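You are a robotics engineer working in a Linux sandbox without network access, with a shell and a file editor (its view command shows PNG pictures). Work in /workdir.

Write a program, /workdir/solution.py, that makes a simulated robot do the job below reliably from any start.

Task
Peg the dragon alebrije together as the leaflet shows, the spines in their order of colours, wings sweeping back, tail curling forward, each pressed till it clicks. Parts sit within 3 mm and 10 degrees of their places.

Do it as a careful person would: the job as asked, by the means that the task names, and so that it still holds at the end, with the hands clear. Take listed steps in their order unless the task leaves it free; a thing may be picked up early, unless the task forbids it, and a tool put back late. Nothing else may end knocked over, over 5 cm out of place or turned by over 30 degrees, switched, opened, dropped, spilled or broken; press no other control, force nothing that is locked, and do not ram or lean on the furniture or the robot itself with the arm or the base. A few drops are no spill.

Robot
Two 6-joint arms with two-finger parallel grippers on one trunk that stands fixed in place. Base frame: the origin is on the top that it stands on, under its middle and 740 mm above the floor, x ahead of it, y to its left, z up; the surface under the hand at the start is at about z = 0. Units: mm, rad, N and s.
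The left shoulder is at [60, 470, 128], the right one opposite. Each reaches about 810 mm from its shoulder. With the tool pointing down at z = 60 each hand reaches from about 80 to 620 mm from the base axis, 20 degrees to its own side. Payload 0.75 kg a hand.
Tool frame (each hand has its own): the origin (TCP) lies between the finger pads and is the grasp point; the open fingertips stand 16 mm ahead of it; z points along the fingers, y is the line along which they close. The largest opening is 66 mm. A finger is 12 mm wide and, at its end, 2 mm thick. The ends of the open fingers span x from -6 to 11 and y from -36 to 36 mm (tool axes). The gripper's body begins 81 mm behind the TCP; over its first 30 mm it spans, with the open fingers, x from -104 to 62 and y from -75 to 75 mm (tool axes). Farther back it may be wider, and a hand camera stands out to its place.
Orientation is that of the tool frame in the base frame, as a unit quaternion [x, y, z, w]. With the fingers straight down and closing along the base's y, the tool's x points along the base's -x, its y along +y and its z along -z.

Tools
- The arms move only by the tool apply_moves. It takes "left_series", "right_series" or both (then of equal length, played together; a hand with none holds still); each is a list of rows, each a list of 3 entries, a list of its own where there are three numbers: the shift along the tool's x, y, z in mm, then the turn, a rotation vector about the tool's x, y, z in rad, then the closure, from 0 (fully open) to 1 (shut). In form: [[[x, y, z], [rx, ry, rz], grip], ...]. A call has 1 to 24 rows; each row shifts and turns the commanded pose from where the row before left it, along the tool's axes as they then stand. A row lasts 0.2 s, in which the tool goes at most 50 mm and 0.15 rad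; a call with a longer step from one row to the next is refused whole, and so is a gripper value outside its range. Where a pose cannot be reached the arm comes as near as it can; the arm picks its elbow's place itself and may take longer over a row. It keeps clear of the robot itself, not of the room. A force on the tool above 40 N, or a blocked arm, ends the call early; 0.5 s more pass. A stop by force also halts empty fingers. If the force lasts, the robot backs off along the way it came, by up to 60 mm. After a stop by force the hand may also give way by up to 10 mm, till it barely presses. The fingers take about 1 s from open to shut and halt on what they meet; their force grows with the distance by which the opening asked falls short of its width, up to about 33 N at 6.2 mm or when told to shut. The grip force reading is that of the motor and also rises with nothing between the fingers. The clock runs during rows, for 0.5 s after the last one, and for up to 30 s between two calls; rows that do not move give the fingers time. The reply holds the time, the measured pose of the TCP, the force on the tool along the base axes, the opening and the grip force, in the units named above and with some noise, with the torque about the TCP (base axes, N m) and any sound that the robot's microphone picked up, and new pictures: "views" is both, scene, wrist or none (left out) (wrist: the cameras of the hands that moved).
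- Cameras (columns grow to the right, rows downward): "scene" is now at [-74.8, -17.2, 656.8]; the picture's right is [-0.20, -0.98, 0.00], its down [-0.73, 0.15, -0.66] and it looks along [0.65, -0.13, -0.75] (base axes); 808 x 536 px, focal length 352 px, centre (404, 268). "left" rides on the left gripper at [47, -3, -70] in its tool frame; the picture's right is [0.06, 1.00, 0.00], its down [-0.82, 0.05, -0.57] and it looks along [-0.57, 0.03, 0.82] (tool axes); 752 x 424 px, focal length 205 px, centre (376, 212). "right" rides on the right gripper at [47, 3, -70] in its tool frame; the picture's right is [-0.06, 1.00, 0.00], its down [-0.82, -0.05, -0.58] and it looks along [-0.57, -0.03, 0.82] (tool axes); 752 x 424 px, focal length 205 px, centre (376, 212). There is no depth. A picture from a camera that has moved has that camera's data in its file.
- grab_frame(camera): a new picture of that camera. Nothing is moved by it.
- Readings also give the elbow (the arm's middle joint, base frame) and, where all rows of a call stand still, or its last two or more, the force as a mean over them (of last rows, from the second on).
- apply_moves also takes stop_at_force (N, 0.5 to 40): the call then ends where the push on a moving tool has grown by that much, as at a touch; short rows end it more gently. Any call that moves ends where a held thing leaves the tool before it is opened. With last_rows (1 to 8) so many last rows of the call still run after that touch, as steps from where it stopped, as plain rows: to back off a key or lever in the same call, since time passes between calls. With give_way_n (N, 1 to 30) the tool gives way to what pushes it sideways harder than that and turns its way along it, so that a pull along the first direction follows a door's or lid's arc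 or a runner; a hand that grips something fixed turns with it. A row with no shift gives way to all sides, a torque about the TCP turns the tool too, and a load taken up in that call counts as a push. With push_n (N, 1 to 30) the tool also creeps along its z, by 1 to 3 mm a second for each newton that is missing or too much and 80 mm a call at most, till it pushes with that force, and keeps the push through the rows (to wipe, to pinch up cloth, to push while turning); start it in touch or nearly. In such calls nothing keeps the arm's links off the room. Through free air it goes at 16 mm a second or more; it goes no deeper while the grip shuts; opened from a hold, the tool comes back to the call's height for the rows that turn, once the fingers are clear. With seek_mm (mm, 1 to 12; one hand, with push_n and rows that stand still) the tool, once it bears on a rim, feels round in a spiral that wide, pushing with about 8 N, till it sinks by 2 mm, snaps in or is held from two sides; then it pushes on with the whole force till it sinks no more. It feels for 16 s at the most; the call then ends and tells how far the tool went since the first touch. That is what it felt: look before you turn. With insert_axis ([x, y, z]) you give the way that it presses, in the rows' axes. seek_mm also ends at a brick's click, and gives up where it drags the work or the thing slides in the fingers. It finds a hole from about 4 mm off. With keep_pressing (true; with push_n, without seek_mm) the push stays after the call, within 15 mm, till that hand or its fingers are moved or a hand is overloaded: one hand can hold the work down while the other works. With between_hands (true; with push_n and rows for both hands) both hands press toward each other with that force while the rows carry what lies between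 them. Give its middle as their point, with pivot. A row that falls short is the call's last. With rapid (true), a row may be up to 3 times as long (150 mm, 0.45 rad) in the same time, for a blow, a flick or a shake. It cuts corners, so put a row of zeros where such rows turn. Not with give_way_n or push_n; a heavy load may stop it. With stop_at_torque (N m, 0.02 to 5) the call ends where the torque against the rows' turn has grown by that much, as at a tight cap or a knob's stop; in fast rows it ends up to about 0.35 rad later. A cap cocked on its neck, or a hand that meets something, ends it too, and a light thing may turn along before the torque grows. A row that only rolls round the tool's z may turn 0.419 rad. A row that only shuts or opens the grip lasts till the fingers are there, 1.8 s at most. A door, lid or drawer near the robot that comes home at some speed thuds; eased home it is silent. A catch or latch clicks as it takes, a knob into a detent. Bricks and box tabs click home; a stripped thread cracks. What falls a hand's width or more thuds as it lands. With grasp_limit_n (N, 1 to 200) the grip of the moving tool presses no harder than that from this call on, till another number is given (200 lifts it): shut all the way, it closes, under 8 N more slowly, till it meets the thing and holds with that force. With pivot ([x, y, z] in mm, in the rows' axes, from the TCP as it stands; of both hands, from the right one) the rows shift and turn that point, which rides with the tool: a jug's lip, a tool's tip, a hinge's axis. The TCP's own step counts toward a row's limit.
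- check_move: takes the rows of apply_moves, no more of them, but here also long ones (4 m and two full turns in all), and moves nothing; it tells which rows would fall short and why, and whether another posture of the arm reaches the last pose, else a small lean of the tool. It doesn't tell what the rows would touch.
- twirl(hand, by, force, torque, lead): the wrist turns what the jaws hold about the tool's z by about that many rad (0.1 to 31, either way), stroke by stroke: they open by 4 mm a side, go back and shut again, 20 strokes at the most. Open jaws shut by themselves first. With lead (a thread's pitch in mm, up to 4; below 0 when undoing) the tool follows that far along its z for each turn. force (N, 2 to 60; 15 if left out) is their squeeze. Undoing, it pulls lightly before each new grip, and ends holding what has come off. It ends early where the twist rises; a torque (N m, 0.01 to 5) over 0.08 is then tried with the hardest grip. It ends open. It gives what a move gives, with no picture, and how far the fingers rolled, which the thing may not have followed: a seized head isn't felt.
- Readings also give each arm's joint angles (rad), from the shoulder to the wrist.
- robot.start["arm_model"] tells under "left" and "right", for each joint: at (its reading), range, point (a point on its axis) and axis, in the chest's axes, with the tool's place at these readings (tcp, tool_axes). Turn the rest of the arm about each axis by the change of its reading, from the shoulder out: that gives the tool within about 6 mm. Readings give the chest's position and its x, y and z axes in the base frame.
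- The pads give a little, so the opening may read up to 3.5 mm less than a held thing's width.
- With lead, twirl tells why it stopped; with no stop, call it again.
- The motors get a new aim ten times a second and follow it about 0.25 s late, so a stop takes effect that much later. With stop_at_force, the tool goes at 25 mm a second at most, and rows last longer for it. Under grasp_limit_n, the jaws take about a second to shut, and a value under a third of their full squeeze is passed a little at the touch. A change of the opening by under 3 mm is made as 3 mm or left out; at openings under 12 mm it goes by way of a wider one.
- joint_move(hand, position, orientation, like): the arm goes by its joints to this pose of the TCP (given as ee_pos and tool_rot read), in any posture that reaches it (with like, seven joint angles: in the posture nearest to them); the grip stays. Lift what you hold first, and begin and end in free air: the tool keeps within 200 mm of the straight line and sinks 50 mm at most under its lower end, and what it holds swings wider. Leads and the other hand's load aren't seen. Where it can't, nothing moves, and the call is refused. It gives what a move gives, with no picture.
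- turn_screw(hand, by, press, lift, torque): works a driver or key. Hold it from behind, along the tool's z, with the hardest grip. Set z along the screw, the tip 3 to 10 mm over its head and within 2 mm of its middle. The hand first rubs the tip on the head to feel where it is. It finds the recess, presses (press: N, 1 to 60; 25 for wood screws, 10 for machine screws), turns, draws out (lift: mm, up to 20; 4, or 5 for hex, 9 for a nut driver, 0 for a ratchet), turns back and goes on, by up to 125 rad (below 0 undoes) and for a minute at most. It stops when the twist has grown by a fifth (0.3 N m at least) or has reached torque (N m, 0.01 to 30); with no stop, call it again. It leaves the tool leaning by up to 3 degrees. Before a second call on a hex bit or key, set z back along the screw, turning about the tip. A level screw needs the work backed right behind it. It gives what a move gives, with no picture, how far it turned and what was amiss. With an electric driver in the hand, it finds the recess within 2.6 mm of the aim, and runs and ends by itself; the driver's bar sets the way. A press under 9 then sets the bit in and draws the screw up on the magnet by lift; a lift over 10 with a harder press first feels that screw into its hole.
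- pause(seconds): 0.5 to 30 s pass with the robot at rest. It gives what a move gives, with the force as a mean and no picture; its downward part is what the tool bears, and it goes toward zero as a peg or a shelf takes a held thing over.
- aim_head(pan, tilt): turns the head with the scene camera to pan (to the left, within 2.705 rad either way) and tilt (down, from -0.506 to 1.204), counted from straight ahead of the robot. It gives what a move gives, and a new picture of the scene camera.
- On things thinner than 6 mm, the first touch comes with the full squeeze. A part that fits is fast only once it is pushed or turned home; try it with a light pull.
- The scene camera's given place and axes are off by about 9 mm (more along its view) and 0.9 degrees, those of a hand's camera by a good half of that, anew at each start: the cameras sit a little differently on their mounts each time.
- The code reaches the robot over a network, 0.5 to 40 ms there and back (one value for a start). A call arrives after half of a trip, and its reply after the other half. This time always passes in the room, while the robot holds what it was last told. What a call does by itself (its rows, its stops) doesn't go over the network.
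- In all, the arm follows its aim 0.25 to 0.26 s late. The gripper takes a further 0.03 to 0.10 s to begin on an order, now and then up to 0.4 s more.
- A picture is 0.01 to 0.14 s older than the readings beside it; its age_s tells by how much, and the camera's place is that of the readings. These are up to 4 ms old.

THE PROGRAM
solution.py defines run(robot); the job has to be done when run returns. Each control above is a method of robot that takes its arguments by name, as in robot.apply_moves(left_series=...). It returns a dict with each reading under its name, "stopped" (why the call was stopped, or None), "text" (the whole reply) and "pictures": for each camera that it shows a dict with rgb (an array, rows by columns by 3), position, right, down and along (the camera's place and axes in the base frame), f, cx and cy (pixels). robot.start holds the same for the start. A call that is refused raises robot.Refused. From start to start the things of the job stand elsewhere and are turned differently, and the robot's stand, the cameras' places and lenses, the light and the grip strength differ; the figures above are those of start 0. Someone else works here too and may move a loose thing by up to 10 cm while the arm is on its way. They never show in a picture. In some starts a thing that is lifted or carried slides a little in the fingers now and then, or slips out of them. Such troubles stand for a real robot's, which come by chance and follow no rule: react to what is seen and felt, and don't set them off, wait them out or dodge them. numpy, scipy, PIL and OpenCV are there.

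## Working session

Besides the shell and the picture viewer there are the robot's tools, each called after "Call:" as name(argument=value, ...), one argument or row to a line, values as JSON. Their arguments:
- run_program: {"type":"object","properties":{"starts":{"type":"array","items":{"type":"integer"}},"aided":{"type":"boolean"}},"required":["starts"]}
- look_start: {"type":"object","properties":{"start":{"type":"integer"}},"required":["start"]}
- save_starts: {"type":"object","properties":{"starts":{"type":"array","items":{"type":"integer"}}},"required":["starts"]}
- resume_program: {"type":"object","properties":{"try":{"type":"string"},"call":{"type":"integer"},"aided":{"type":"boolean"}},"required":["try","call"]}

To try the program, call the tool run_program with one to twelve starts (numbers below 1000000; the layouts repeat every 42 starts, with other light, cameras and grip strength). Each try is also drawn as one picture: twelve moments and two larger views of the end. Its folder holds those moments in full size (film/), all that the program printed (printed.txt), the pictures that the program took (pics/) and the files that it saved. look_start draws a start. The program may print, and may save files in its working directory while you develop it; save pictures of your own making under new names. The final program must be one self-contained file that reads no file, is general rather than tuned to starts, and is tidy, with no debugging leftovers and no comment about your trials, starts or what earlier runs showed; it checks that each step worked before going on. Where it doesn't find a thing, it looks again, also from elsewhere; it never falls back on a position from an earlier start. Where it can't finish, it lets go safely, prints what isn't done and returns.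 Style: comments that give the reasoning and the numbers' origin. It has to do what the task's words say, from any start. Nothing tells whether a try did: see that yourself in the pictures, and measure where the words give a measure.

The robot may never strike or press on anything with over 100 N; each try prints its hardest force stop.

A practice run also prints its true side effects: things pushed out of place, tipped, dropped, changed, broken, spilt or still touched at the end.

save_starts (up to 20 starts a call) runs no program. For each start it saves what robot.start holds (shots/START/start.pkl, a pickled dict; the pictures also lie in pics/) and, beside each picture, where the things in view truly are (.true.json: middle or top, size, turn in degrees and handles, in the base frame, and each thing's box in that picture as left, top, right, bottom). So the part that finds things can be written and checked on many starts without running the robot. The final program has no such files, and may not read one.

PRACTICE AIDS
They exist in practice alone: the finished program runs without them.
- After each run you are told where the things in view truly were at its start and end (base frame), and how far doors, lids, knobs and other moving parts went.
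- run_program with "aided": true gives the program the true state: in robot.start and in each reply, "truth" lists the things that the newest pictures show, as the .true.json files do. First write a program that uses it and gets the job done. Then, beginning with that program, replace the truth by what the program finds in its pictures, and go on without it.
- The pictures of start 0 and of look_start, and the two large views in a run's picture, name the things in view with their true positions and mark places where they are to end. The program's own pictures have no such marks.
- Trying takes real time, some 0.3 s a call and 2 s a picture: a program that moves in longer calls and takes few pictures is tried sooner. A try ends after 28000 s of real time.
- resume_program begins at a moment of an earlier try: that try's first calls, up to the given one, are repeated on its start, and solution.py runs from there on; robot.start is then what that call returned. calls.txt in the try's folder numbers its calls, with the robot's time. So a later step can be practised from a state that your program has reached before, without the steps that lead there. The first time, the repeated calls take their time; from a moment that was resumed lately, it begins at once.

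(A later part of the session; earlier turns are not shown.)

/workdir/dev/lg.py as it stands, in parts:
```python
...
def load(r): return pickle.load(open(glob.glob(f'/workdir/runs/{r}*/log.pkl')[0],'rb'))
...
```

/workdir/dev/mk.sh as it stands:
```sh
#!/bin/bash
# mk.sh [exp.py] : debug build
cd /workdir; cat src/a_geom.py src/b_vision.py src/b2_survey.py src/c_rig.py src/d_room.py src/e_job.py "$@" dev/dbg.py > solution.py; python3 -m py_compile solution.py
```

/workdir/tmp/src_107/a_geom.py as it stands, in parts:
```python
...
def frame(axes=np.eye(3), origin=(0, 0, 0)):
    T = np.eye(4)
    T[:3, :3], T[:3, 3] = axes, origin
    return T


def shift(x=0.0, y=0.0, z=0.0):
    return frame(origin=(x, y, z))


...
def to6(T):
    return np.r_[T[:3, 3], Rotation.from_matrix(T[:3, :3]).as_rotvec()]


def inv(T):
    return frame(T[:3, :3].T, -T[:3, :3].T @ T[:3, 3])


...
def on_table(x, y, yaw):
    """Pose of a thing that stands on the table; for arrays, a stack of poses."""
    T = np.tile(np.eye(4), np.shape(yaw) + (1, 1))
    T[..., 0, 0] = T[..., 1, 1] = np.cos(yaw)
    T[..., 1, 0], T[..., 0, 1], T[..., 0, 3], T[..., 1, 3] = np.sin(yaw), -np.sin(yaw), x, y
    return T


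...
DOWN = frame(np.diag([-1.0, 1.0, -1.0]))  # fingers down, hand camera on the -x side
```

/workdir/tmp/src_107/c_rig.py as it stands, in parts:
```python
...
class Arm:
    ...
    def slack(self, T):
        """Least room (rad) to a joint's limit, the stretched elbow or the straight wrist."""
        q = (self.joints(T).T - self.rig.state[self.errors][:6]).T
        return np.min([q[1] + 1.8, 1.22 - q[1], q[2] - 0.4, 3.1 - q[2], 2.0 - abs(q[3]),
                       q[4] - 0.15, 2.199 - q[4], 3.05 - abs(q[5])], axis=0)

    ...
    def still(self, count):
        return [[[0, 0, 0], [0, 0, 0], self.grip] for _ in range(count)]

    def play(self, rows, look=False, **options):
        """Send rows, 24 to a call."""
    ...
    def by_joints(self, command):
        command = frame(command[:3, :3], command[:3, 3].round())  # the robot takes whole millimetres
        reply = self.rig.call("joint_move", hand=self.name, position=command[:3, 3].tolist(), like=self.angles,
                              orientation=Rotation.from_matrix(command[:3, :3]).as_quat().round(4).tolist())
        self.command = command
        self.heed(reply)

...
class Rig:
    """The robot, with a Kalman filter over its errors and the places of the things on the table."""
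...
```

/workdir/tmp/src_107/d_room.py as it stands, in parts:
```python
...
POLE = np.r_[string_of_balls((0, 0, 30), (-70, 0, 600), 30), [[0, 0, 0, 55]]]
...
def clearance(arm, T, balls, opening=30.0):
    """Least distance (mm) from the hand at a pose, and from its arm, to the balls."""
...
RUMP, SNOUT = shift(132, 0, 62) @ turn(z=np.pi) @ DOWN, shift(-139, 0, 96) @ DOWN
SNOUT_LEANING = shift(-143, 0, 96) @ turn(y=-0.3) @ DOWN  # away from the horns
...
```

```bash
cd /workdir && cat > dev/r9.py <<'P'
def run(robot):
    st=robot.start
    class R0: start={**st,'pictures':_pk.load(open('/workdir/shots/0/start.pkl','rb'))['pictures']}
    rig=Rig(R0);rig.robot=robot;arm=rig.right
    arm.by_joints(arm.read);arm.play(arm.rows([shift(40,-60,120)@arm.command,shift(200,-250,260)@DOWN])+arm.still(1))
    rng=np.random.default_rng(0);out=[]
    for name,g in (('lean',SNOUT_LEANING),('snout',SNOUT),('rump',RUMP)):
        n=0
        for _ in range(40000):
            D=on_table(0,0,rng.uniform(-np.pi,np.pi));T=D@g;T=shift(rng.uniform(0,180)-T[0,3],rng.uniform(-190,70)-T[1,3])@T
            if arm.slack(T)<0.1 or (T@inv(g))[0,3]<60: continue
            c=clearance(arm,T,POLE,66)
            if not -22<c<22: continue
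            away=T[:2,3]/np.linalg.norm(T[:2,3]);via=shift(*(70*away+[0,-30]),40)@T
            rows=[];here=arm.command
            for P in (frame(via[:3,:3],(200,-250,200)),via,T):
                s=to6(inv(here)@P);rows.append([s[:3].tolist(),s[3:].tolist(),0.0]);here=P
            try: t=robot.check_move(right_series=rows)['text']
            except robot.Refused as e: t='REF '+str(e)
            out.append((name,c,T,t));n+=1
            if n==45: break
    _pk.dump(out,open('probe.pkl','wb'))
P
bash dev/mk.sh dev/r9.py
```

```text
(no output)
```

Call:
resume_program(
  try="107_start1087",
  call=525,
)

```text
start 1087: the program ran to its end; ended at 746 s after 1 calls; force stops 0; side effects: none; picture: runs/109_start1087/film.png
truly, at the start (base frame, mm): dragon body middle [276.0, -98.0, 62.0], turned -127.0 degrees; red spine middle [276.0, 280.0, 28.0], turned -53.0 degrees; orange spine middle [243.0, 224.0, 31.0], turned -53.0 degrees; yellow spine middle [336.0, 200.0, 34.0], turned -53.0 degrees; green spine middle [303.0, 144.0, 35.0], turned -53.0 degrees; blue spine middle [213.0, 264.0, 34.0], turned -53.0 degrees; purple spine middle [306.0, 240.0, 31.0], turned -53.0 degrees; pink spine middle [273.0, 184.0, 28.0], turned -53.0 degrees; white horn middle [328.0, -444.0, 34.0], turned -79.0 degrees; yellow ear middle [309.0, -346.0, 39.0], turned -79.0 degrees; orange wing middle [354.0, -370.0, 56.0], turned -79.0 degrees; white horn middle [338.0, -493.0, 34.0], turned -79.0 degrees; yellow ear middle [319.0, -395.0, 39.0], turned -79.0 degrees; orange wing middle [394.0, -362.0, 56.0], turned -79.0 degrees; green tail middle [400.0, -473.0, 63.0], turned -79.0 degrees; wing drying board middle [358.0, -413.0, 9.0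], turned -79.0 degrees
truly, at the end (base frame, mm): dragon body middle [162.0, -17.0, 62.0], turned 27.0 degrees; red spine middle [129.0, -34.0, 96.0], turned 27.0 degrees; orange spine middle [151.0, -23.0, 101.0], turned 27.0 degrees; yellow spine middle [172.0, -12.0, 104.0], turned 27.0 degrees; green spine middle [194.0, -1.0, 105.0], turned 27.0 degrees; blue spine middle [216.0, 10.0, 103.0], turned 27.0 degrees; purple spine middle [238.0, 22.0, 99.0], turned 27.0 degrees; pink spine middle [260.0, 33.0, 94.0], turned 27.0 degrees; white horn middle [48.0, -60.0, 137.0], turned 30.0 degrees; yellow ear middle [77.0, -38.0, 145.0], turned 27.0 degrees; orange wing middle [355.0, -368.0, 56.0], turned -79.0 degrees; white horn middle [60.0, -84.0, 137.0], turned 29.0 degrees; yellow ear middle [95.0, -74.0, 145.0], turned 27.0 degrees; orange wing middle [394.0, -360.0, 56.0], turned -79.0 degrees; green tail middle [401.0, -471.0, 63.0], turned -79.0 degrees; spine drying board middle [287.0, 219.0, 9.0], turned -52.0 degrees
solution.py", line 744, in by_joints
    reply = self.rig.call("joint_move", hand=self.name, position=command[:3, 3].tolist(), like=self.angles,
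                          orientation=Rotation.from_matrix(command[:3, :3]).as_quat().round(4).tolist())
  File "solution.py", line 2353, in _logged
    rep=_call(self,name,**kw);_ST['t']=rep.get('time',_ST['t']);_ST['n']+=name not in('grab_frame','check_move')
  File "solution.py", line 824, in call
    raise Refusal(f"the robot refused a move ({refusal})") from None
<run_path>.Refusal: the robot refused a move (it found no way there; nothing moved)
```

```bash
cd /workdir && python3 - <<'P'
import pickle,re,collections
o=pickle.load(open('runs/109_start1087/probe.pkl','rb'))
seen=set()
for n,c,T,t in o:
    k=re.sub(r'[\d.\-]+','#',t)[:60]
    if k not in seen and len(seen)<4: seen.add(k);print(repr(t[:330]))
for name in ('lean','snout','rump'):
    print(name,' '.join(f"{c:.0f}{'X' if 'body' in t else '?' if 'short' in t and 'row' in t else ''}" for n,c,T,t in sorted(o,key=lambda x:x[1]) if n==name))
P
```

```text
Traceback (most recent call last):
  File "<stdin>", line 2, in <module>
FileNotFoundError: [Errno 2] No such file or directory: 'runs/109_start1087/probe.pkl'
```

```bash
cd /workdir && cp tmp/solution_107.py solution.py && wc -l solution.py src/*.py && cat dev/r9.py
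```

```text
  2277 solution.py
    72 src/a_geom.py
    99 src/b2_survey.py
   391 src/b_vision.py
   320 src/c_rig.py
   437 src/d_room.py
  1002 src/e_job.py
  4598 total
def run(robot):
    st=robot.start
    class R0: start={**st,'pictures':_pk.load(open('/workdir/shots/0/start.pkl','rb'))['pictures']}
    rig=Rig(R0);rig.robot=robot;arm=rig.right
    arm.by_joints(arm.read);arm.play(arm.rows([shift(40,-60,120)@arm.command,shift(200,-250,260)@DOWN])+arm.still(1))
    rng=np.random.default_rng(0);out=[]
    for name,g in (('lean',SNOUT_LEANING),('snout',SNOUT),('rump',RUMP)):
        n=0
        for _ in range(40000):
            D=on_table(0,0,rng.uniform(-np.pi,np.pi));T=D@g;T=shift(rng.uniform(0,180)-T[0,3],rng.uniform(-190,70)-T[1,3])@T
            if arm.slack(T)<0.1 or (T@inv(g))[0,3]<60: continue
            c=clearance(arm,T,POLE,66)
            if not -22<c<22: continue
            away=T[:2,3]/np.linalg.norm(T[:2,3]);via=shift(*(70*away+[0,-30]),40)@T
            rows=[];here=arm.command
            for P in (frame(via[:3,:3],(200,-250,200)),via,T):
                s=to6(inv(here)@P);rows.append([s[:3].tolist(),s[3:].tolist(),0.0]);here=P
            try: t=robot.check_move(right_series=rows)['text']
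            except robot.Refused as e: t='REF '+str(e)
            out.append((name,c,T,t));n+=1
            if n==45: break
    _pk.dump(out,open('probe.pkl','wb'))
```

```bash
cd /workdir && cat src/d_room.py
```

```text
# ---------------------------------------------------------------------------
# The parts. A part's frame lies on its shoulder, z up the peg, x toward the dragon's tail.
# ---------------------------------------------------------------------------

PEG, PEG_WIDTH = 14.0, 8.0  # of every peg, to a millimetre or two


class Part:
    """One part: its socket on the board, its slot in the dragon, its outline (x, z) and how it is taken."""

    def __init__(self, name, colour, hand, socket, slot, outline, thickness, grips, opening, top, lean=0.0, yaw=0.0):
        self.name, self.colour, self.hand, self.socket, self.slot = name, colour, hand, socket, slot
        self.board = hand + " board"
        self.thickness, self.opening, self.top, self.yaw = thickness, opening, top, yaw
        # A grip is (x, z, yaw, pitch); pitch lifts the camera. The pads' middle lies 2.5 mm from the TCP toward it.
        self.grasps = [shift(x, 0, z) @ turn(z=a) @ turn(y=b) @ DOWN @ shift(-2.5) for x, z, a, b in grips]
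        self.lean = lean  # top-heavy parts lean in their loose sockets, about the peg's middle
        corners = np.array([(x, 0, z) for x, z in outline], float)
        self.rim = np.concatenate([np.linspace(a, b, int(np.linalg.norm(b - a) / 0.1), endpoint=False)
                                   for a, b in zip(corners, np.roll(corners, -1, axis=0))])
        self.balls = np.c_[self.rim[::50], np.full(len(self.rim[::50]), thickness / 2)]
        self.balls[:, [0, 2]] += 2.5 * np.sign(self.balls[:, [0, 2]].mean(0) - self.balls[:, [0, 2]])
        self.flat = turn(x=-np.pi / 2) @ shift(*-self.rim.mean(0))  # lying on a face, round the origin
        # Then "hand", "slot" and, after the click, "home". After a slip: "lost", held "askew" or held "by its peg".
        self.state = "board"
        self.hold = self.dots = self.peg = None
        self.misses = 0  # how often in a row it has not been where it should: in the fingers, or over the slot

    @property
    def held(self):
        return self.state in ("hand", "askew", "by its peg")

    def standing(self, board):
        peg = board @ shift(*self.socket, BOARD[0, 2] - PEG / 2)
        return peg @ turn(y=self.lean) @ shift(z=PEG / 2) @ turn(z=self.yaw)

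    def seated(self, dragon):
        return dragon @ shift(*SLOTS[self.slot]) @ turn(z=self.yaw)

    def by_peg(self, T):
        """A grasp on the peg's narrow sides, from the face that is up in pose T, the part pointing toward the camera.

        The fingertips stay 3 mm short of the other face, on which the part may be lying.
        """
        side = -np.sign(T[2, 1])
        return frame([[0, side, 0], [0, 0, side], [1, 0, 0]], (0, 0, -8)) @ shift(-2.5, 0, self.thickness / 2 - 19)


SPINE_SOCKETS = [(-50, 30), (-25, -30), (50, 30), (75, -30), (-75, -30), (0, 30), (25, -30)]


def leaflet_steps():
    """The parts in the leaflet's order. Outlines and sockets are measured from hand pictures."""
    def both_sides(half):
        return [(-x, z) for x, z in half] + half[::-1]

    def either_way(x, z, pitch=0.0):
        return (x, z, 0, pitch), (x, z, np.pi, pitch)

    def spine(height):
        return both_sides([(8.5, 0), (10.5, 0.3 * height), (7.5, 0.65 * height), (0.1, height)])

    parts = [Part(f"{colour} spine", colour, "left", SPINE_SOCKETS[k], k, spine(h), 8, either_way(0, 23), 24, (0, h))
             for k, (colour, h) in enumerate(zip(HUES, (34, 40, 45, 47, 45, 40, 34)))]
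    # The horns stand only 27 mm apart, so the fingers close along the body, with the other horn between them.
    parts += [Part("horn", "white", "right", socket, slot, both_sides([(7, 0), (6.5, 15), (4.3, 32), (1.2, 46)]),
                   12, [(0, 24, 0, 0)], 26, (0, 46), yaw=np.pi / 2)
              for socket, slot in (((25, -35), 8), ((75, -35), 7))]
    # Ears, tail and wings are taken high, so that the fingers' wide roots, the palm and the camera stay over all tips.
    parts += [Part("ear", "yellow", "right", socket, slot, both_sides([(7, 0), (12.5, 19), (11.5, 36), (0.1, 55)]),
                   7, either_way(0, 40), 15, (0, 56)) for socket, slot in (((-25, -35), 9), ((-75, -35), 10))]
    tail = [(-8, 0), (-6, 28), (19, 65), (19, 80), (10, 92), (5, 102),
            (12, 105), (22, 99), (36, 82), (36, 57), (10, 18), (8, 0)]
    tail_grips = (7, 38, 0, 0.05), (7, 38, np.pi, -0.15)  # from behind, the camera has to lean away from the curl
    parts.append(Part("tail", "green", "right", (50, 30), 11, tail, 12, tail_grips, 24, (12, 104), lean=0.052))
    wing = [(-11, 0), (-14, 44), (0, 73), (30, 89), (66, 85), (57, 65), (72, 60), (55, 44), (64, 34), (33, 19), (10, 0)]
    parts += [Part("wing", "orange", "right", socket, slot, wing, 7, either_way(0, 38, 0.05), 17, (7, 82), lean=0.07)
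              for socket, slot in (((-75, 45), 13), ((-75, 5), 12))]
    return parts


class Dots:
    """The dark dots on a horn, as its hand sees them. Being round, it shows by nothing else how it is turned."""
    STEP = 0.025  # rad round the horn, about half a pixel

    def __init__(self, view, pose):
        # The margins allow for 6 mm of height and 46 degrees of spin.
        self.middle = self.unrolled(view, pose)[15:-15, 32:-32]

    def unrolled(self, view, pose):
        z, angle = np.meshgrid(np.arange(0, 40, 0.4), np.pi + self.STEP * np.arange(-64, 65), indexing="ij")
        radius = np.interp(z, (0, 15, 32, 46), (6.7, 6.3, 4.3, 1.2))
        points = np.stack([radius * np.cos(angle), radius * np.sin(angle), z], -1)
        tone = np.log(view.sample(view.project(points, pose)).sum(2) + 30)
        # The root gives the faint dots their say, since the two darkest ones look alike.
        return np.sqrt(cv2.morphologyEx(tone, cv2.MORPH_BLACKHAT, np.ones((15, 1))))

    def spin(self, view, pose):
        """How far the horn is turned about its own axis from a pose; 0 where the dots are not made out."""
        score = cv2.matchTemplate(self.unrolled(view, pose), self.middle, cv2.TM_CCOEFF_NORMED)
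        dbg('  dots', score.max(), np.unravel_index(score.argmax(), score.shape))
        return self.STEP * (score.max(0).argmax() - 32) * (score.max() > 0.5)


class Hold:
    """How a part lies between the fingers, followed in the pictures of the hand's own camera.

    Where the grip gives, the part sinks by its weight, and a top-heavy one also swings round the pads.
    The camera sees it edge on: its ends and dots give directions, and the width of the edge gives distance.
    """
    FAINT = 0.35  # a likeness that a part in place never falls to

    def __init__(self, part, pose, view):
        self.first = self.pose = pose  # in the tool frame, as is the view
        self.round, top_heavy = part.name == "horn", part.lean > 0
        # A change of light or background alone leaves a likeness of 0.5, or 0.75 on a large part.
        # The pose is updated above the first figure, and the grip is given up below the second.
        self.plain, self.least = (0.67, 0.67) if top_heavy else (0.6, self.FAINT)
        # To undo a swing of over 12 degrees, the hand would have to lean into the parts that are already mounted.
        # A still larger swing looks like deep sinking.
        self.limits = (10, 0.21) if top_heavy else np.inf
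        self.dots = Dots(view, pose) if self.round else None
        self.slide = np.zeros(2)  # sunk (mm) and swung (rad)
        self.slides = lattice(np.arange(-1, 14, 0.5), np.arange(0, 0.33, 0.01) if top_heavy else [0])
        eye = carry(inv(pose), view.pose[:3, 3]) * [1, 0, 1]
        ray = part.rim - eye
        angle, distance = np.arctan2(ray[:, 0], -ray[:, 2]), np.linalg.norm(ray, axis=1)
        # One row of points a pixel, on the nearest edge, and 12 rows and a millimetre beyond the outline.
        # Of a horn only the middle strip is taken: its flanks look alike however it swings.
        rows = np.rint((angle - angle.min()) * view.f).astype(int)
        depth = np.full(rows.max() + 1, np.inf)
        np.minimum.at(depth, rows, distance)
        beyond = np.pad(np.zeros((len(depth) - 4, 11), bool), ((14, 14), (2, 2)), constant_values=True)
        depth = np.pad(ndimage.minimum_filter1d(depth, 3), 12, mode="edge")
        angle = angle.min() + (np.arange(len(depth)) - 12) / view.f
        middle = eye + depth[:, None] * np.c_[np.sin(angle), 0 * angle, -np.cos(angle)]
        half_width = 1.5 if self.round else part.thickness / 2 + 1
        points = middle[:, None] + np.outer(np.linspace(-1, 1, 15), [0, half_width, 0])
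        # What is nearer than about 25 mm shows black.
        shown = view.holds(view.project(points, pose), 10).all(1) & (carry(inv(view.pose) @ pose, middle)[:, 2] > 25)
        self.points, self.beyond = points[shown], beyond[shown]
        self.pad = carry(inv(pose), [2.5, 0, 14])  # the pads pinch hardest at their tips
        self.reference = view.sample(view.project(self.points, pose), self.likeness(view))

    def likeness(self, view):
        """A map that is 1 on the part's plain paint, in light or shade, and 0 on its dots and most else."""
        uv = view.project(self.points[:, 5:10][~self.beyond[:, 7]], self.pose)
        bright = view.rgb.sum(2)
        tint = cv2.GaussianBlur((view.rgb - bright[..., None] / 3) / (bright[..., None] + 25), (0, 0), 0.8)
        own = np.median(view.sample(uv, tint), axis=(0, 1))
        off = np.linalg.norm(tint - own, axis=2)
        if self.round:  # a white horn takes on the table's tint, so its brightness has to help
            level = bright / np.median(view.sample(uv, bright))
            return np.float32(np.exp(-(off / 0.045) ** 4) * ramp(level, 2, 1.5) * ramp(level, 0.3, 0.55))
        beside = cv2.morphologyEx(bright, cv2.MORPH_CLOSE, np.ones((13, 1)))
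        allowed = 0.06 + 0.35 * np.linalg.norm(own)
        return np.float32(np.exp(-(off / allowed) ** 4) * ramp(bright / (beside + 1), 0.4, 0.9))

    def knock(self):
        """Each pad holds a round part at one point only, so a knock on its peg swings it either way."""
        if self.round:
            self.slides = lattice(self.slide[:1], np.arange(-0.4, 0.4, 0.01))

    def moved(self, slide, roll=0.0):
        return self.first @ shift(*self.pad - [0, 0, slide[0]]) @ turn(roll, slide[1]) @ shift(*-self.pad)

    def follow(self, view):
        """Update the pose from a new picture, if that is plain enough. Returns whether the grip is still of use."""
        like = self.likeness(view)

        def seen(slide, roll):
            return view.sample(view.project(self.points, self.moved(slide, roll)), like)

        def misfit(slide, roll):
            more = seen(slide, roll) - self.reference
            weight = np.where(self.beyond & (more > 0), 0.25, 1)  # something of the same colour may lie behind
            return np.mean(weight * np.tanh(more / 0.5) ** 2) + 0.003 * np.sum(np.abs(slide - self.slide) / [3, 0.07])

        # The socket held the part a degree or so askew in the first picture; that must not be taken for a swing.
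        best = self.slide
        for _ in range(2):
            roll = min(np.arange(-0.03, 0.031, 0.0025), key=lambda roll: misfit(best, roll))
            best = min(self.slides, key=lambda slide: misfit(slide, roll))
        alike = np.corrcoef(seen(best, roll).ravel(), self.reference.ravel())[0, 1]
        self.quality = alike  # dbg(
        if alike > self.plain:
            self.slide, self.pose = best, self.moved(best)
        return alike > self.least and np.all(self.slide < self.limits)


class Face:
    """A picture in which a part shows its face: lying on the table, or held up by the other hand."""

    def __init__(self, view, part, known):
        cues = Cues(view)
        own = cues.paper if part.colour == "white" else cues.paint * ramp(cues.hue_off(HUES[part.colour]), 18, 10)
        own = cv2.morphologyEx(np.float32(own), cv2.MORPH_CLOSE, np.ones((3, 3)))  # over the small dots
        self.view, self.part = view, part
        self.map = np.maximum(own, np.float32(0.3 * (1 - cues.lit)))  # the black fingers may hide it
        ahead = carry(inv(view.pose), known[:, :3])[:, 2]
        far = ahead > 4 * known[:, 3]  # a nearer ball, such as the head's own pole, does not show as a circle
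        for (u, v), radius in zip(view.project(known[far, :3]), view.f * known[far, 3] / ahead[far]):
            cv2.circle(self.map, (int(u), int(v)), int(radius), 0, -1)  # the known things bear the same colours
        self.map = cv2.GaussianBlur(self.map, (0, 0), 1)
        self.rim = part.rim[::15]
        along = np.roll(self.rim, -1, 0) - np.roll(self.rim, 1, 0)
        self.outward = np.cross(along, [0, 1, 0]) / np.linalg.norm(along, axis=1, keepdims=True)

    def blot(self):
        """Rating and place of the plainest patch of the part's colour and size, anywhere on the table."""
        spots = np.mgrid[20:700:4, -760:760:4, 10:11][..., 0].transpose(1, 2, 0)
        uv, size = self.view.project(spots), self.part.top[1] / 20
        own = np.float32((self.view.sample(uv, self.map) > 0.5) & self.view.holds(uv))
        rating = ndimage.gaussian_filter(own, size) - ndimage.gaussian_filter(own, 3 * size)
        best = np.unravel_index(rating.argmax(), rating.shape)
        return rating[best], spots[best]

    def find(self, plane, within, swing=np.pi):
        """Rating and rough pose of the part in a plane, so many mm and rad from lying as in Part.flat.

        Where any turn is allowed, either face may be up.
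        """
        found = []
        for lying in [self.part.flat, turn(x=np.pi) @ self.part.flat][:1 + (swing == np.pi)]:
            inside, outside = (carry(lying, np.concatenate([self.rim + d * self.outward for d in offsets]))[:, :2]
                               for offsets in ((-2, -5), (3, 7)))
            layers = [(self.map, 0, inside, 1), (self.map, 0, outside, -1)]
            rating, T = search(self.view, layers, np.eye(4), within, swing, np.clip(within / 50, 1.5, 4), plane)
            found.append((rating, plane @ T @ lying))
        return max(found, key=lambda pair: pair[0])

    def rating(self, T):
        """How much more of the colour lies just inside the outline than just outside it."""
        eye = carry(inv(T), self.view.pose[:3, 3])
        # Where the narrow side shows, the outline is that of the far face.
        near = np.sign(eye[1]) * np.tanh(-np.sum(self.outward * (eye - self.rim), axis=1) / 5)
        edge = self.rim + np.outer(near, [0, self.part.thickness / 2, 0])
        uv = self.view.project(edge[:, None] + np.array([-3, -1, 1, 3])[:, None] * self.outward[:, None], T)
        return np.mean(self.view.sample(uv, self.map) @ [0.5, 0.5, -0.5, -0.5] * self.view.holds(uv).all(1))


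def hull(faces, around, balls):
    """The points of a 3 mm grid, near a place and outside the balls, that show the part's colour in all pictures."""
    points = np.mgrid[-75:76:3, -75:76:3, 2:110:3].reshape(3, 51, -1).transpose(1, 2, 0) + [*around[:2], 0]
    shown = True
    for face in faces:
        uv = face.view.project(points)
        shown = shown & (face.view.sample(uv, face.map) > 0.5) & face.view.holds(uv)
    points = points[shown]
    return points[np.all(np.linalg.norm(points[:, None] - balls[:, :3], axis=2) > balls[:, 3] + 4, axis=1)]


def fit_faces(faces, plane, within, heights, swing=np.pi):
    """Pose of a part that lies at one of some heights over a plane, from the last picture and then from all.

    A single picture tells little of distance and tilt, so with that alone the part is kept close to the plane.
    """
    def rating(T):
        return np.mean([face.rating(T) for face in faces])

    T = max((faces[-1].find(plane @ shift(z=height), within, swing)[1] for height in heights), key=rating)
    spread = np.array([4, 4, 4, 0.1, 0.1, 0.1] if len(faces) > 1 else [4, 1, 4, 0.015, 0.1, 0.015])

    def misfit(v):
        pose = T @ from6(v * spread)
        in_table = max(faces[0].part.thickness / 2 - 1 - carry(pose, faces[0].rim)[:, 2].min(), 0)
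        return 0.005 * v @ v + 0.05 * in_table - rating(pose)

    best = minimize(misfit, np.zeros(6), method="Nelder-Mead",
                    options={"initial_simplex": np.r_[np.zeros((1, 6)), np.eye(6)], "xatol": 0.02})
    T = T @ from6(best.x * spread)
    dbg('  faces', [round(float(face.rating(T)), 2) for face in faces], best.x * spread)
    if rating(T) < 0.25:
        raise Trouble(f"the {faces[0].part.name} is not made out")
    return T


# ---------------------------------------------------------------------------
# The room, as balls (x, y, z, radius), and the hand, as boxes
# ---------------------------------------------------------------------------


def placed(T, balls):
    return np.c_[carry(T, balls[:, :3]), balls[:, 3]]


def string_of_balls(a, b, radius):
    count = int(np.linalg.norm(np.subtract(b, a)) / (0.7 * radius)) + 2
    return np.c_[np.linspace(a, b, count), np.full(count, radius)]


DRAGON = np.array([[x, 0, ridge - width + 3, width] for x, width, ridge in SECTIONS]
                  + [[x, side * y, z, radius] for x in (-35, 100) for side in (-1, 1)
                     for y, z, radius in ((54, 8, 18), (42, 35, 16))])  # feet and legs
BOARD_BALLS = np.c_[lattice(np.linspace(-91, 91, 14), np.linspace(-51, 51, 8)), np.full((112, 2), 9.0)]
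# The sheet is 420 mm wide and 265 mm high and leans back by a quarter of that.
LEAFLET = np.array([[x, 0.25 * z + 10, z, 14] for x, z in lattice(np.linspace(-200, 200, 23), np.linspace(10, 255, 15))]
                   + [[x, y, 20, 20] for x, y in lattice((-190, 190), range(30, 190, 25))])
POLE = np.r_[string_of_balls((0, 0, 30), (-70, 0, 600), 30), [[0, 0, 0, 55]]]
# From side views of the hand, in its frame: x from and to, half width in y (beyond the opening, for the first two), z.
HAND = np.array([[-14, 14, 13, -5, 18], [-33, 33, 25, -70, -5], [-26, 26, 78, -100, -68], [24, 76, 24, -110, -58],
                 [-118, -25, 36, -135, -86], [-42, 42, 42, -235, -95]], float)


def from_hand(T, points, opening):
    width = HAND[:, 2] + opening / 2 * (np.arange(len(HAND)) < 2)
    low, high = np.c_[HAND[:, 0], -width, HAND[:, 3]], np.c_[HAND[:, 1], width, HAND[:, 4]]
    p = carry(inv(T), points)[:, None]
    return np.linalg.norm(p - np.clip(p, low, high), axis=2).min(1)


def foot_clearance(arm, T, opening):
    """The robot keeps the hand out of a dome round the arm's own foot; its size is what check_move tells."""
    return from_hand(T, [[*arm.shoulder[:2], 9]], opening)[0] - 121


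def clearance(arm, T, balls, opening=30.0):
    """Least distance (mm) from the hand at a pose, and from its arm, to the balls."""
    distance, joints = from_hand(T, balls[:, :3], opening), arm.links(T)
    for a, b in zip(joints, joints[1:]):
        share = np.clip((balls[:, :3] - a) @ (b - a) / ((b - a) @ (b - a)), 0, 1)
        distance = np.minimum(distance, np.linalg.norm(balls[:, :3] - a - share[:, None] * (b - a), axis=1) - 40)
    return (distance - balls[:, 3]).min()


def room_at(arm, T, balls):
    """Clearance, with the room that the joints have left counted in at 150 mm a radian."""
    return min(clearance(arm, T, balls), 150 * arm.slack(T))


def arm_balls(arm, T):
    shoulder, elbow, wrist = arm.links(T)
    hand = np.r_[string_of_balls((0, 0, -35), (0, 0, -200), 48), string_of_balls((0, -55, -85), (0, 55, -85), 28),
                 string_of_balls((50, 0, -85), (-85, 0, -110), 36)]
    return np.r_[placed(T, hand), string_of_balls(shoulder, elbow, 45), string_of_balls(elbow, wrist, 42)]


# Where the body is narrow enough for the fingers: the rump and the snout, with the camera on the outer side.
RUMP, SNOUT = shift(132, 0, 62) @ turn(z=np.pi) @ DOWN, shift(-139, 0, 96) @ DOWN
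SNOUT_LEANING = shift(-143, 0, 96) @ turn(y=-0.3) @ DOWN  # away from the horns
BACK = shift(136, 0, 94) @ turn(z=np.pi) @ DOWN  # the fingertips on top of the rump, beside the tail's slot


def fork(grasp):
    """The opening that just nips an end with the pads' leading edges. Shut fingers would squeeze it out like a pip."""
    return 2 * np.interp(grasp[0, 3] - 6 * np.sign(grasp[0, 3]), *SECTIONS[:, :2].T) - 3.5


def axle(grasp):
    """The x about which the dragon turns when an end is moved sideways.

    Its feet rub round x = 25, some 85 mm from there on average; that puts the pivot beyond this middle.
    """
    return 25 - 85 ** 2 / (grasp[0, 3] - 25)


def plan_slide(start, low, tall, holds, wanted, fault):
    """Cheapest way to slide the dragon to a good place, as a list of ((arm, grasp), poses); None if there is none.

    Both ends taper, so a pinch there neither pulls nor twists: the dragon is steered like a wheelbarrow.
    The body has to keep off the low balls, the hand off the tall ones. wanted(poses) gives a
    rough extra cost of ending at many places at once; fault(pose) adds what only a slow test shows.
    """
    cell, origin = np.array([12, 12, 2 * np.pi / 48]), (24, 30, 0)
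    first = np.array([start[0, 3], start[1, 3], yaw_of(start)])
    grid = on_table(*np.moveaxis((np.moveaxis(np.indices((49, 61, 48)), 0, -1) - origin) * cell + first, -1, 0))
    floor = lattice(range(-200, 800, 5), range(-700, 700, 5))

    def spot(p):
        return np.moveaxis(grid[..., :2, :2] @ p[:2] + grid[..., :2, 3], -1, 0)

    def distance_map(balls):
        room = np.full(len(floor), np.inf)
        for ball in balls:
            room = np.minimum(room, np.hypot(*(floor - ball[:2]).T) - ball[3])
        return lambda u, v: ndimage.map_coordinates(room.reshape(280, 200), [v / 5 + 140, u / 5 + 40], order=1)

    to_low, to_tall = distance_map(low), distance_map(tall)
    # The table's front edge lies just behind the pole.
    room = np.min([np.minimum(to_low(*spot(ball)), spot(ball)[0] + 10) - ball[3] for ball in DRAGON], axis=0)
    toll = np.where(room > min(8, room[origin] - 5), 1 + np.maximum(35 - room, 0) / 6, np.inf)
    toll[[0, -1]] = toll[:, [0, -1]] = np.inf
    tolls = []
    for arm, grasp in holds:
        below, beside = to_low(*spot(grasp[:2, 3])), to_tall(*spot(carry(grasp, [0, 0, -90])))
        free = (arm.slack(grid @ grasp) > 0.1) & (arm.slack(grid @ shift(z=50) @ grasp) > 0)
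        free &= np.hypot(*(spot(grasp[:2, 3]).T - arm.shoulder[:2]).T) > 200
        # The fingers stay above the boards, and the hand reaches 78 mm to the side.
        free &= (below > min(45, below[origin] - 5)) & (beside > np.clip(beside[origin] - 5, 60, 88))
        tolls.append(np.where(free, toll, np.inf))
    tolls, pivots = np.array(tolls), np.array([axle(grasp) for _, grasp in holds])

    # A search in waves that keeps the cheapest arrival in each cell. Rows are x, y, yaw, hold, cost, parent.
    # Costs are in mm of sliding: a step of yaw swings the hand by 25 mm, and a new grip counts as 200.
    def key_of(rows):
        index = np.rint([rows[:, 3], *((rows[:, :3] - first) / cell + origin).T]).astype(int)
        return np.ravel_multi_index(index, tolls.shape, ("clip", "clip", "clip", "wrap"))

    nodes, best = np.zeros((0, 6)), np.full(tolls.size, np.inf)
    wave, lengths = np.array([[*first, k, 0, -1] for k in range(len(holds))]), 1.0
    while len(wave):
        key = key_of(wave)
        wave[:, 4] += lengths * tolls.ravel()[key]
        order = np.argsort(wave[:, 4])
        order = order[np.unique(key[order], return_index=True)[1]]
        order = order[wave[order, 4] < np.minimum(best[key[order]] - 5, 2500)]
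        best[key[order]] = wave[order, 4]
        x, y, yaw, hold, cost = wave[order, :5].T
        parent, pivot = len(nodes) + np.arange(len(order)), pivots[hold.astype(int)]
        nodes = np.r_[nodes, wave[order]]
        wave, lengths = [np.c_[x, y, yaw, 0 * x + k, cost + 200, parent] for k in range(len(holds))], [1] * len(holds)
        for push, turned in ((3, 1), (3, -1), (20, 0), (20, 1), (20, -1)):  # some push keeps the end in the fork
            new = yaw + turned * cell[2]
            way = pivot * (np.exp(1j * yaw) - np.exp(1j * new)) + np.sign(pivot) * push * np.exp(0.5j * (yaw + new))
            wave.append(np.c_[x + way.real, y + way.imag, new, hold, cost, parent])
            lengths.append(np.hypot(push, 25 * turned))
        wave, lengths = np.concatenate(wave), np.repeat(lengths, len(order))
    total = nodes[:, 4] + wanted(on_table(*nodes[:, :3].T)) + 12 * (tolls.ravel()[key_of(nodes)] - 1)
    order = np.argsort(total)
    order = order[np.sort(np.unique(key_of(nodes[order]) % toll.size, return_index=True)[1])]
    least, last = np.inf, None
    for candidate in order[:1500]:
        if total[candidate] >= least:
            break
        exact = total[candidate] + fault(on_table(*nodes[candidate, :3]))
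        if exact < least:
            least, last = exact, candidate
    if last is None:
        return None
    legs = []
    while nodes[last, 5] >= 0:
        node, last = nodes[last], int(nodes[last, 5])
        if node[3] == nodes[last, 3]:
            if not legs or legs[0][0] is not holds[int(node[3])]:
                legs.insert(0, (holds[int(node[3])], []))
            legs[0][1].insert(0, on_table(*node[:3]))
    return legs
```

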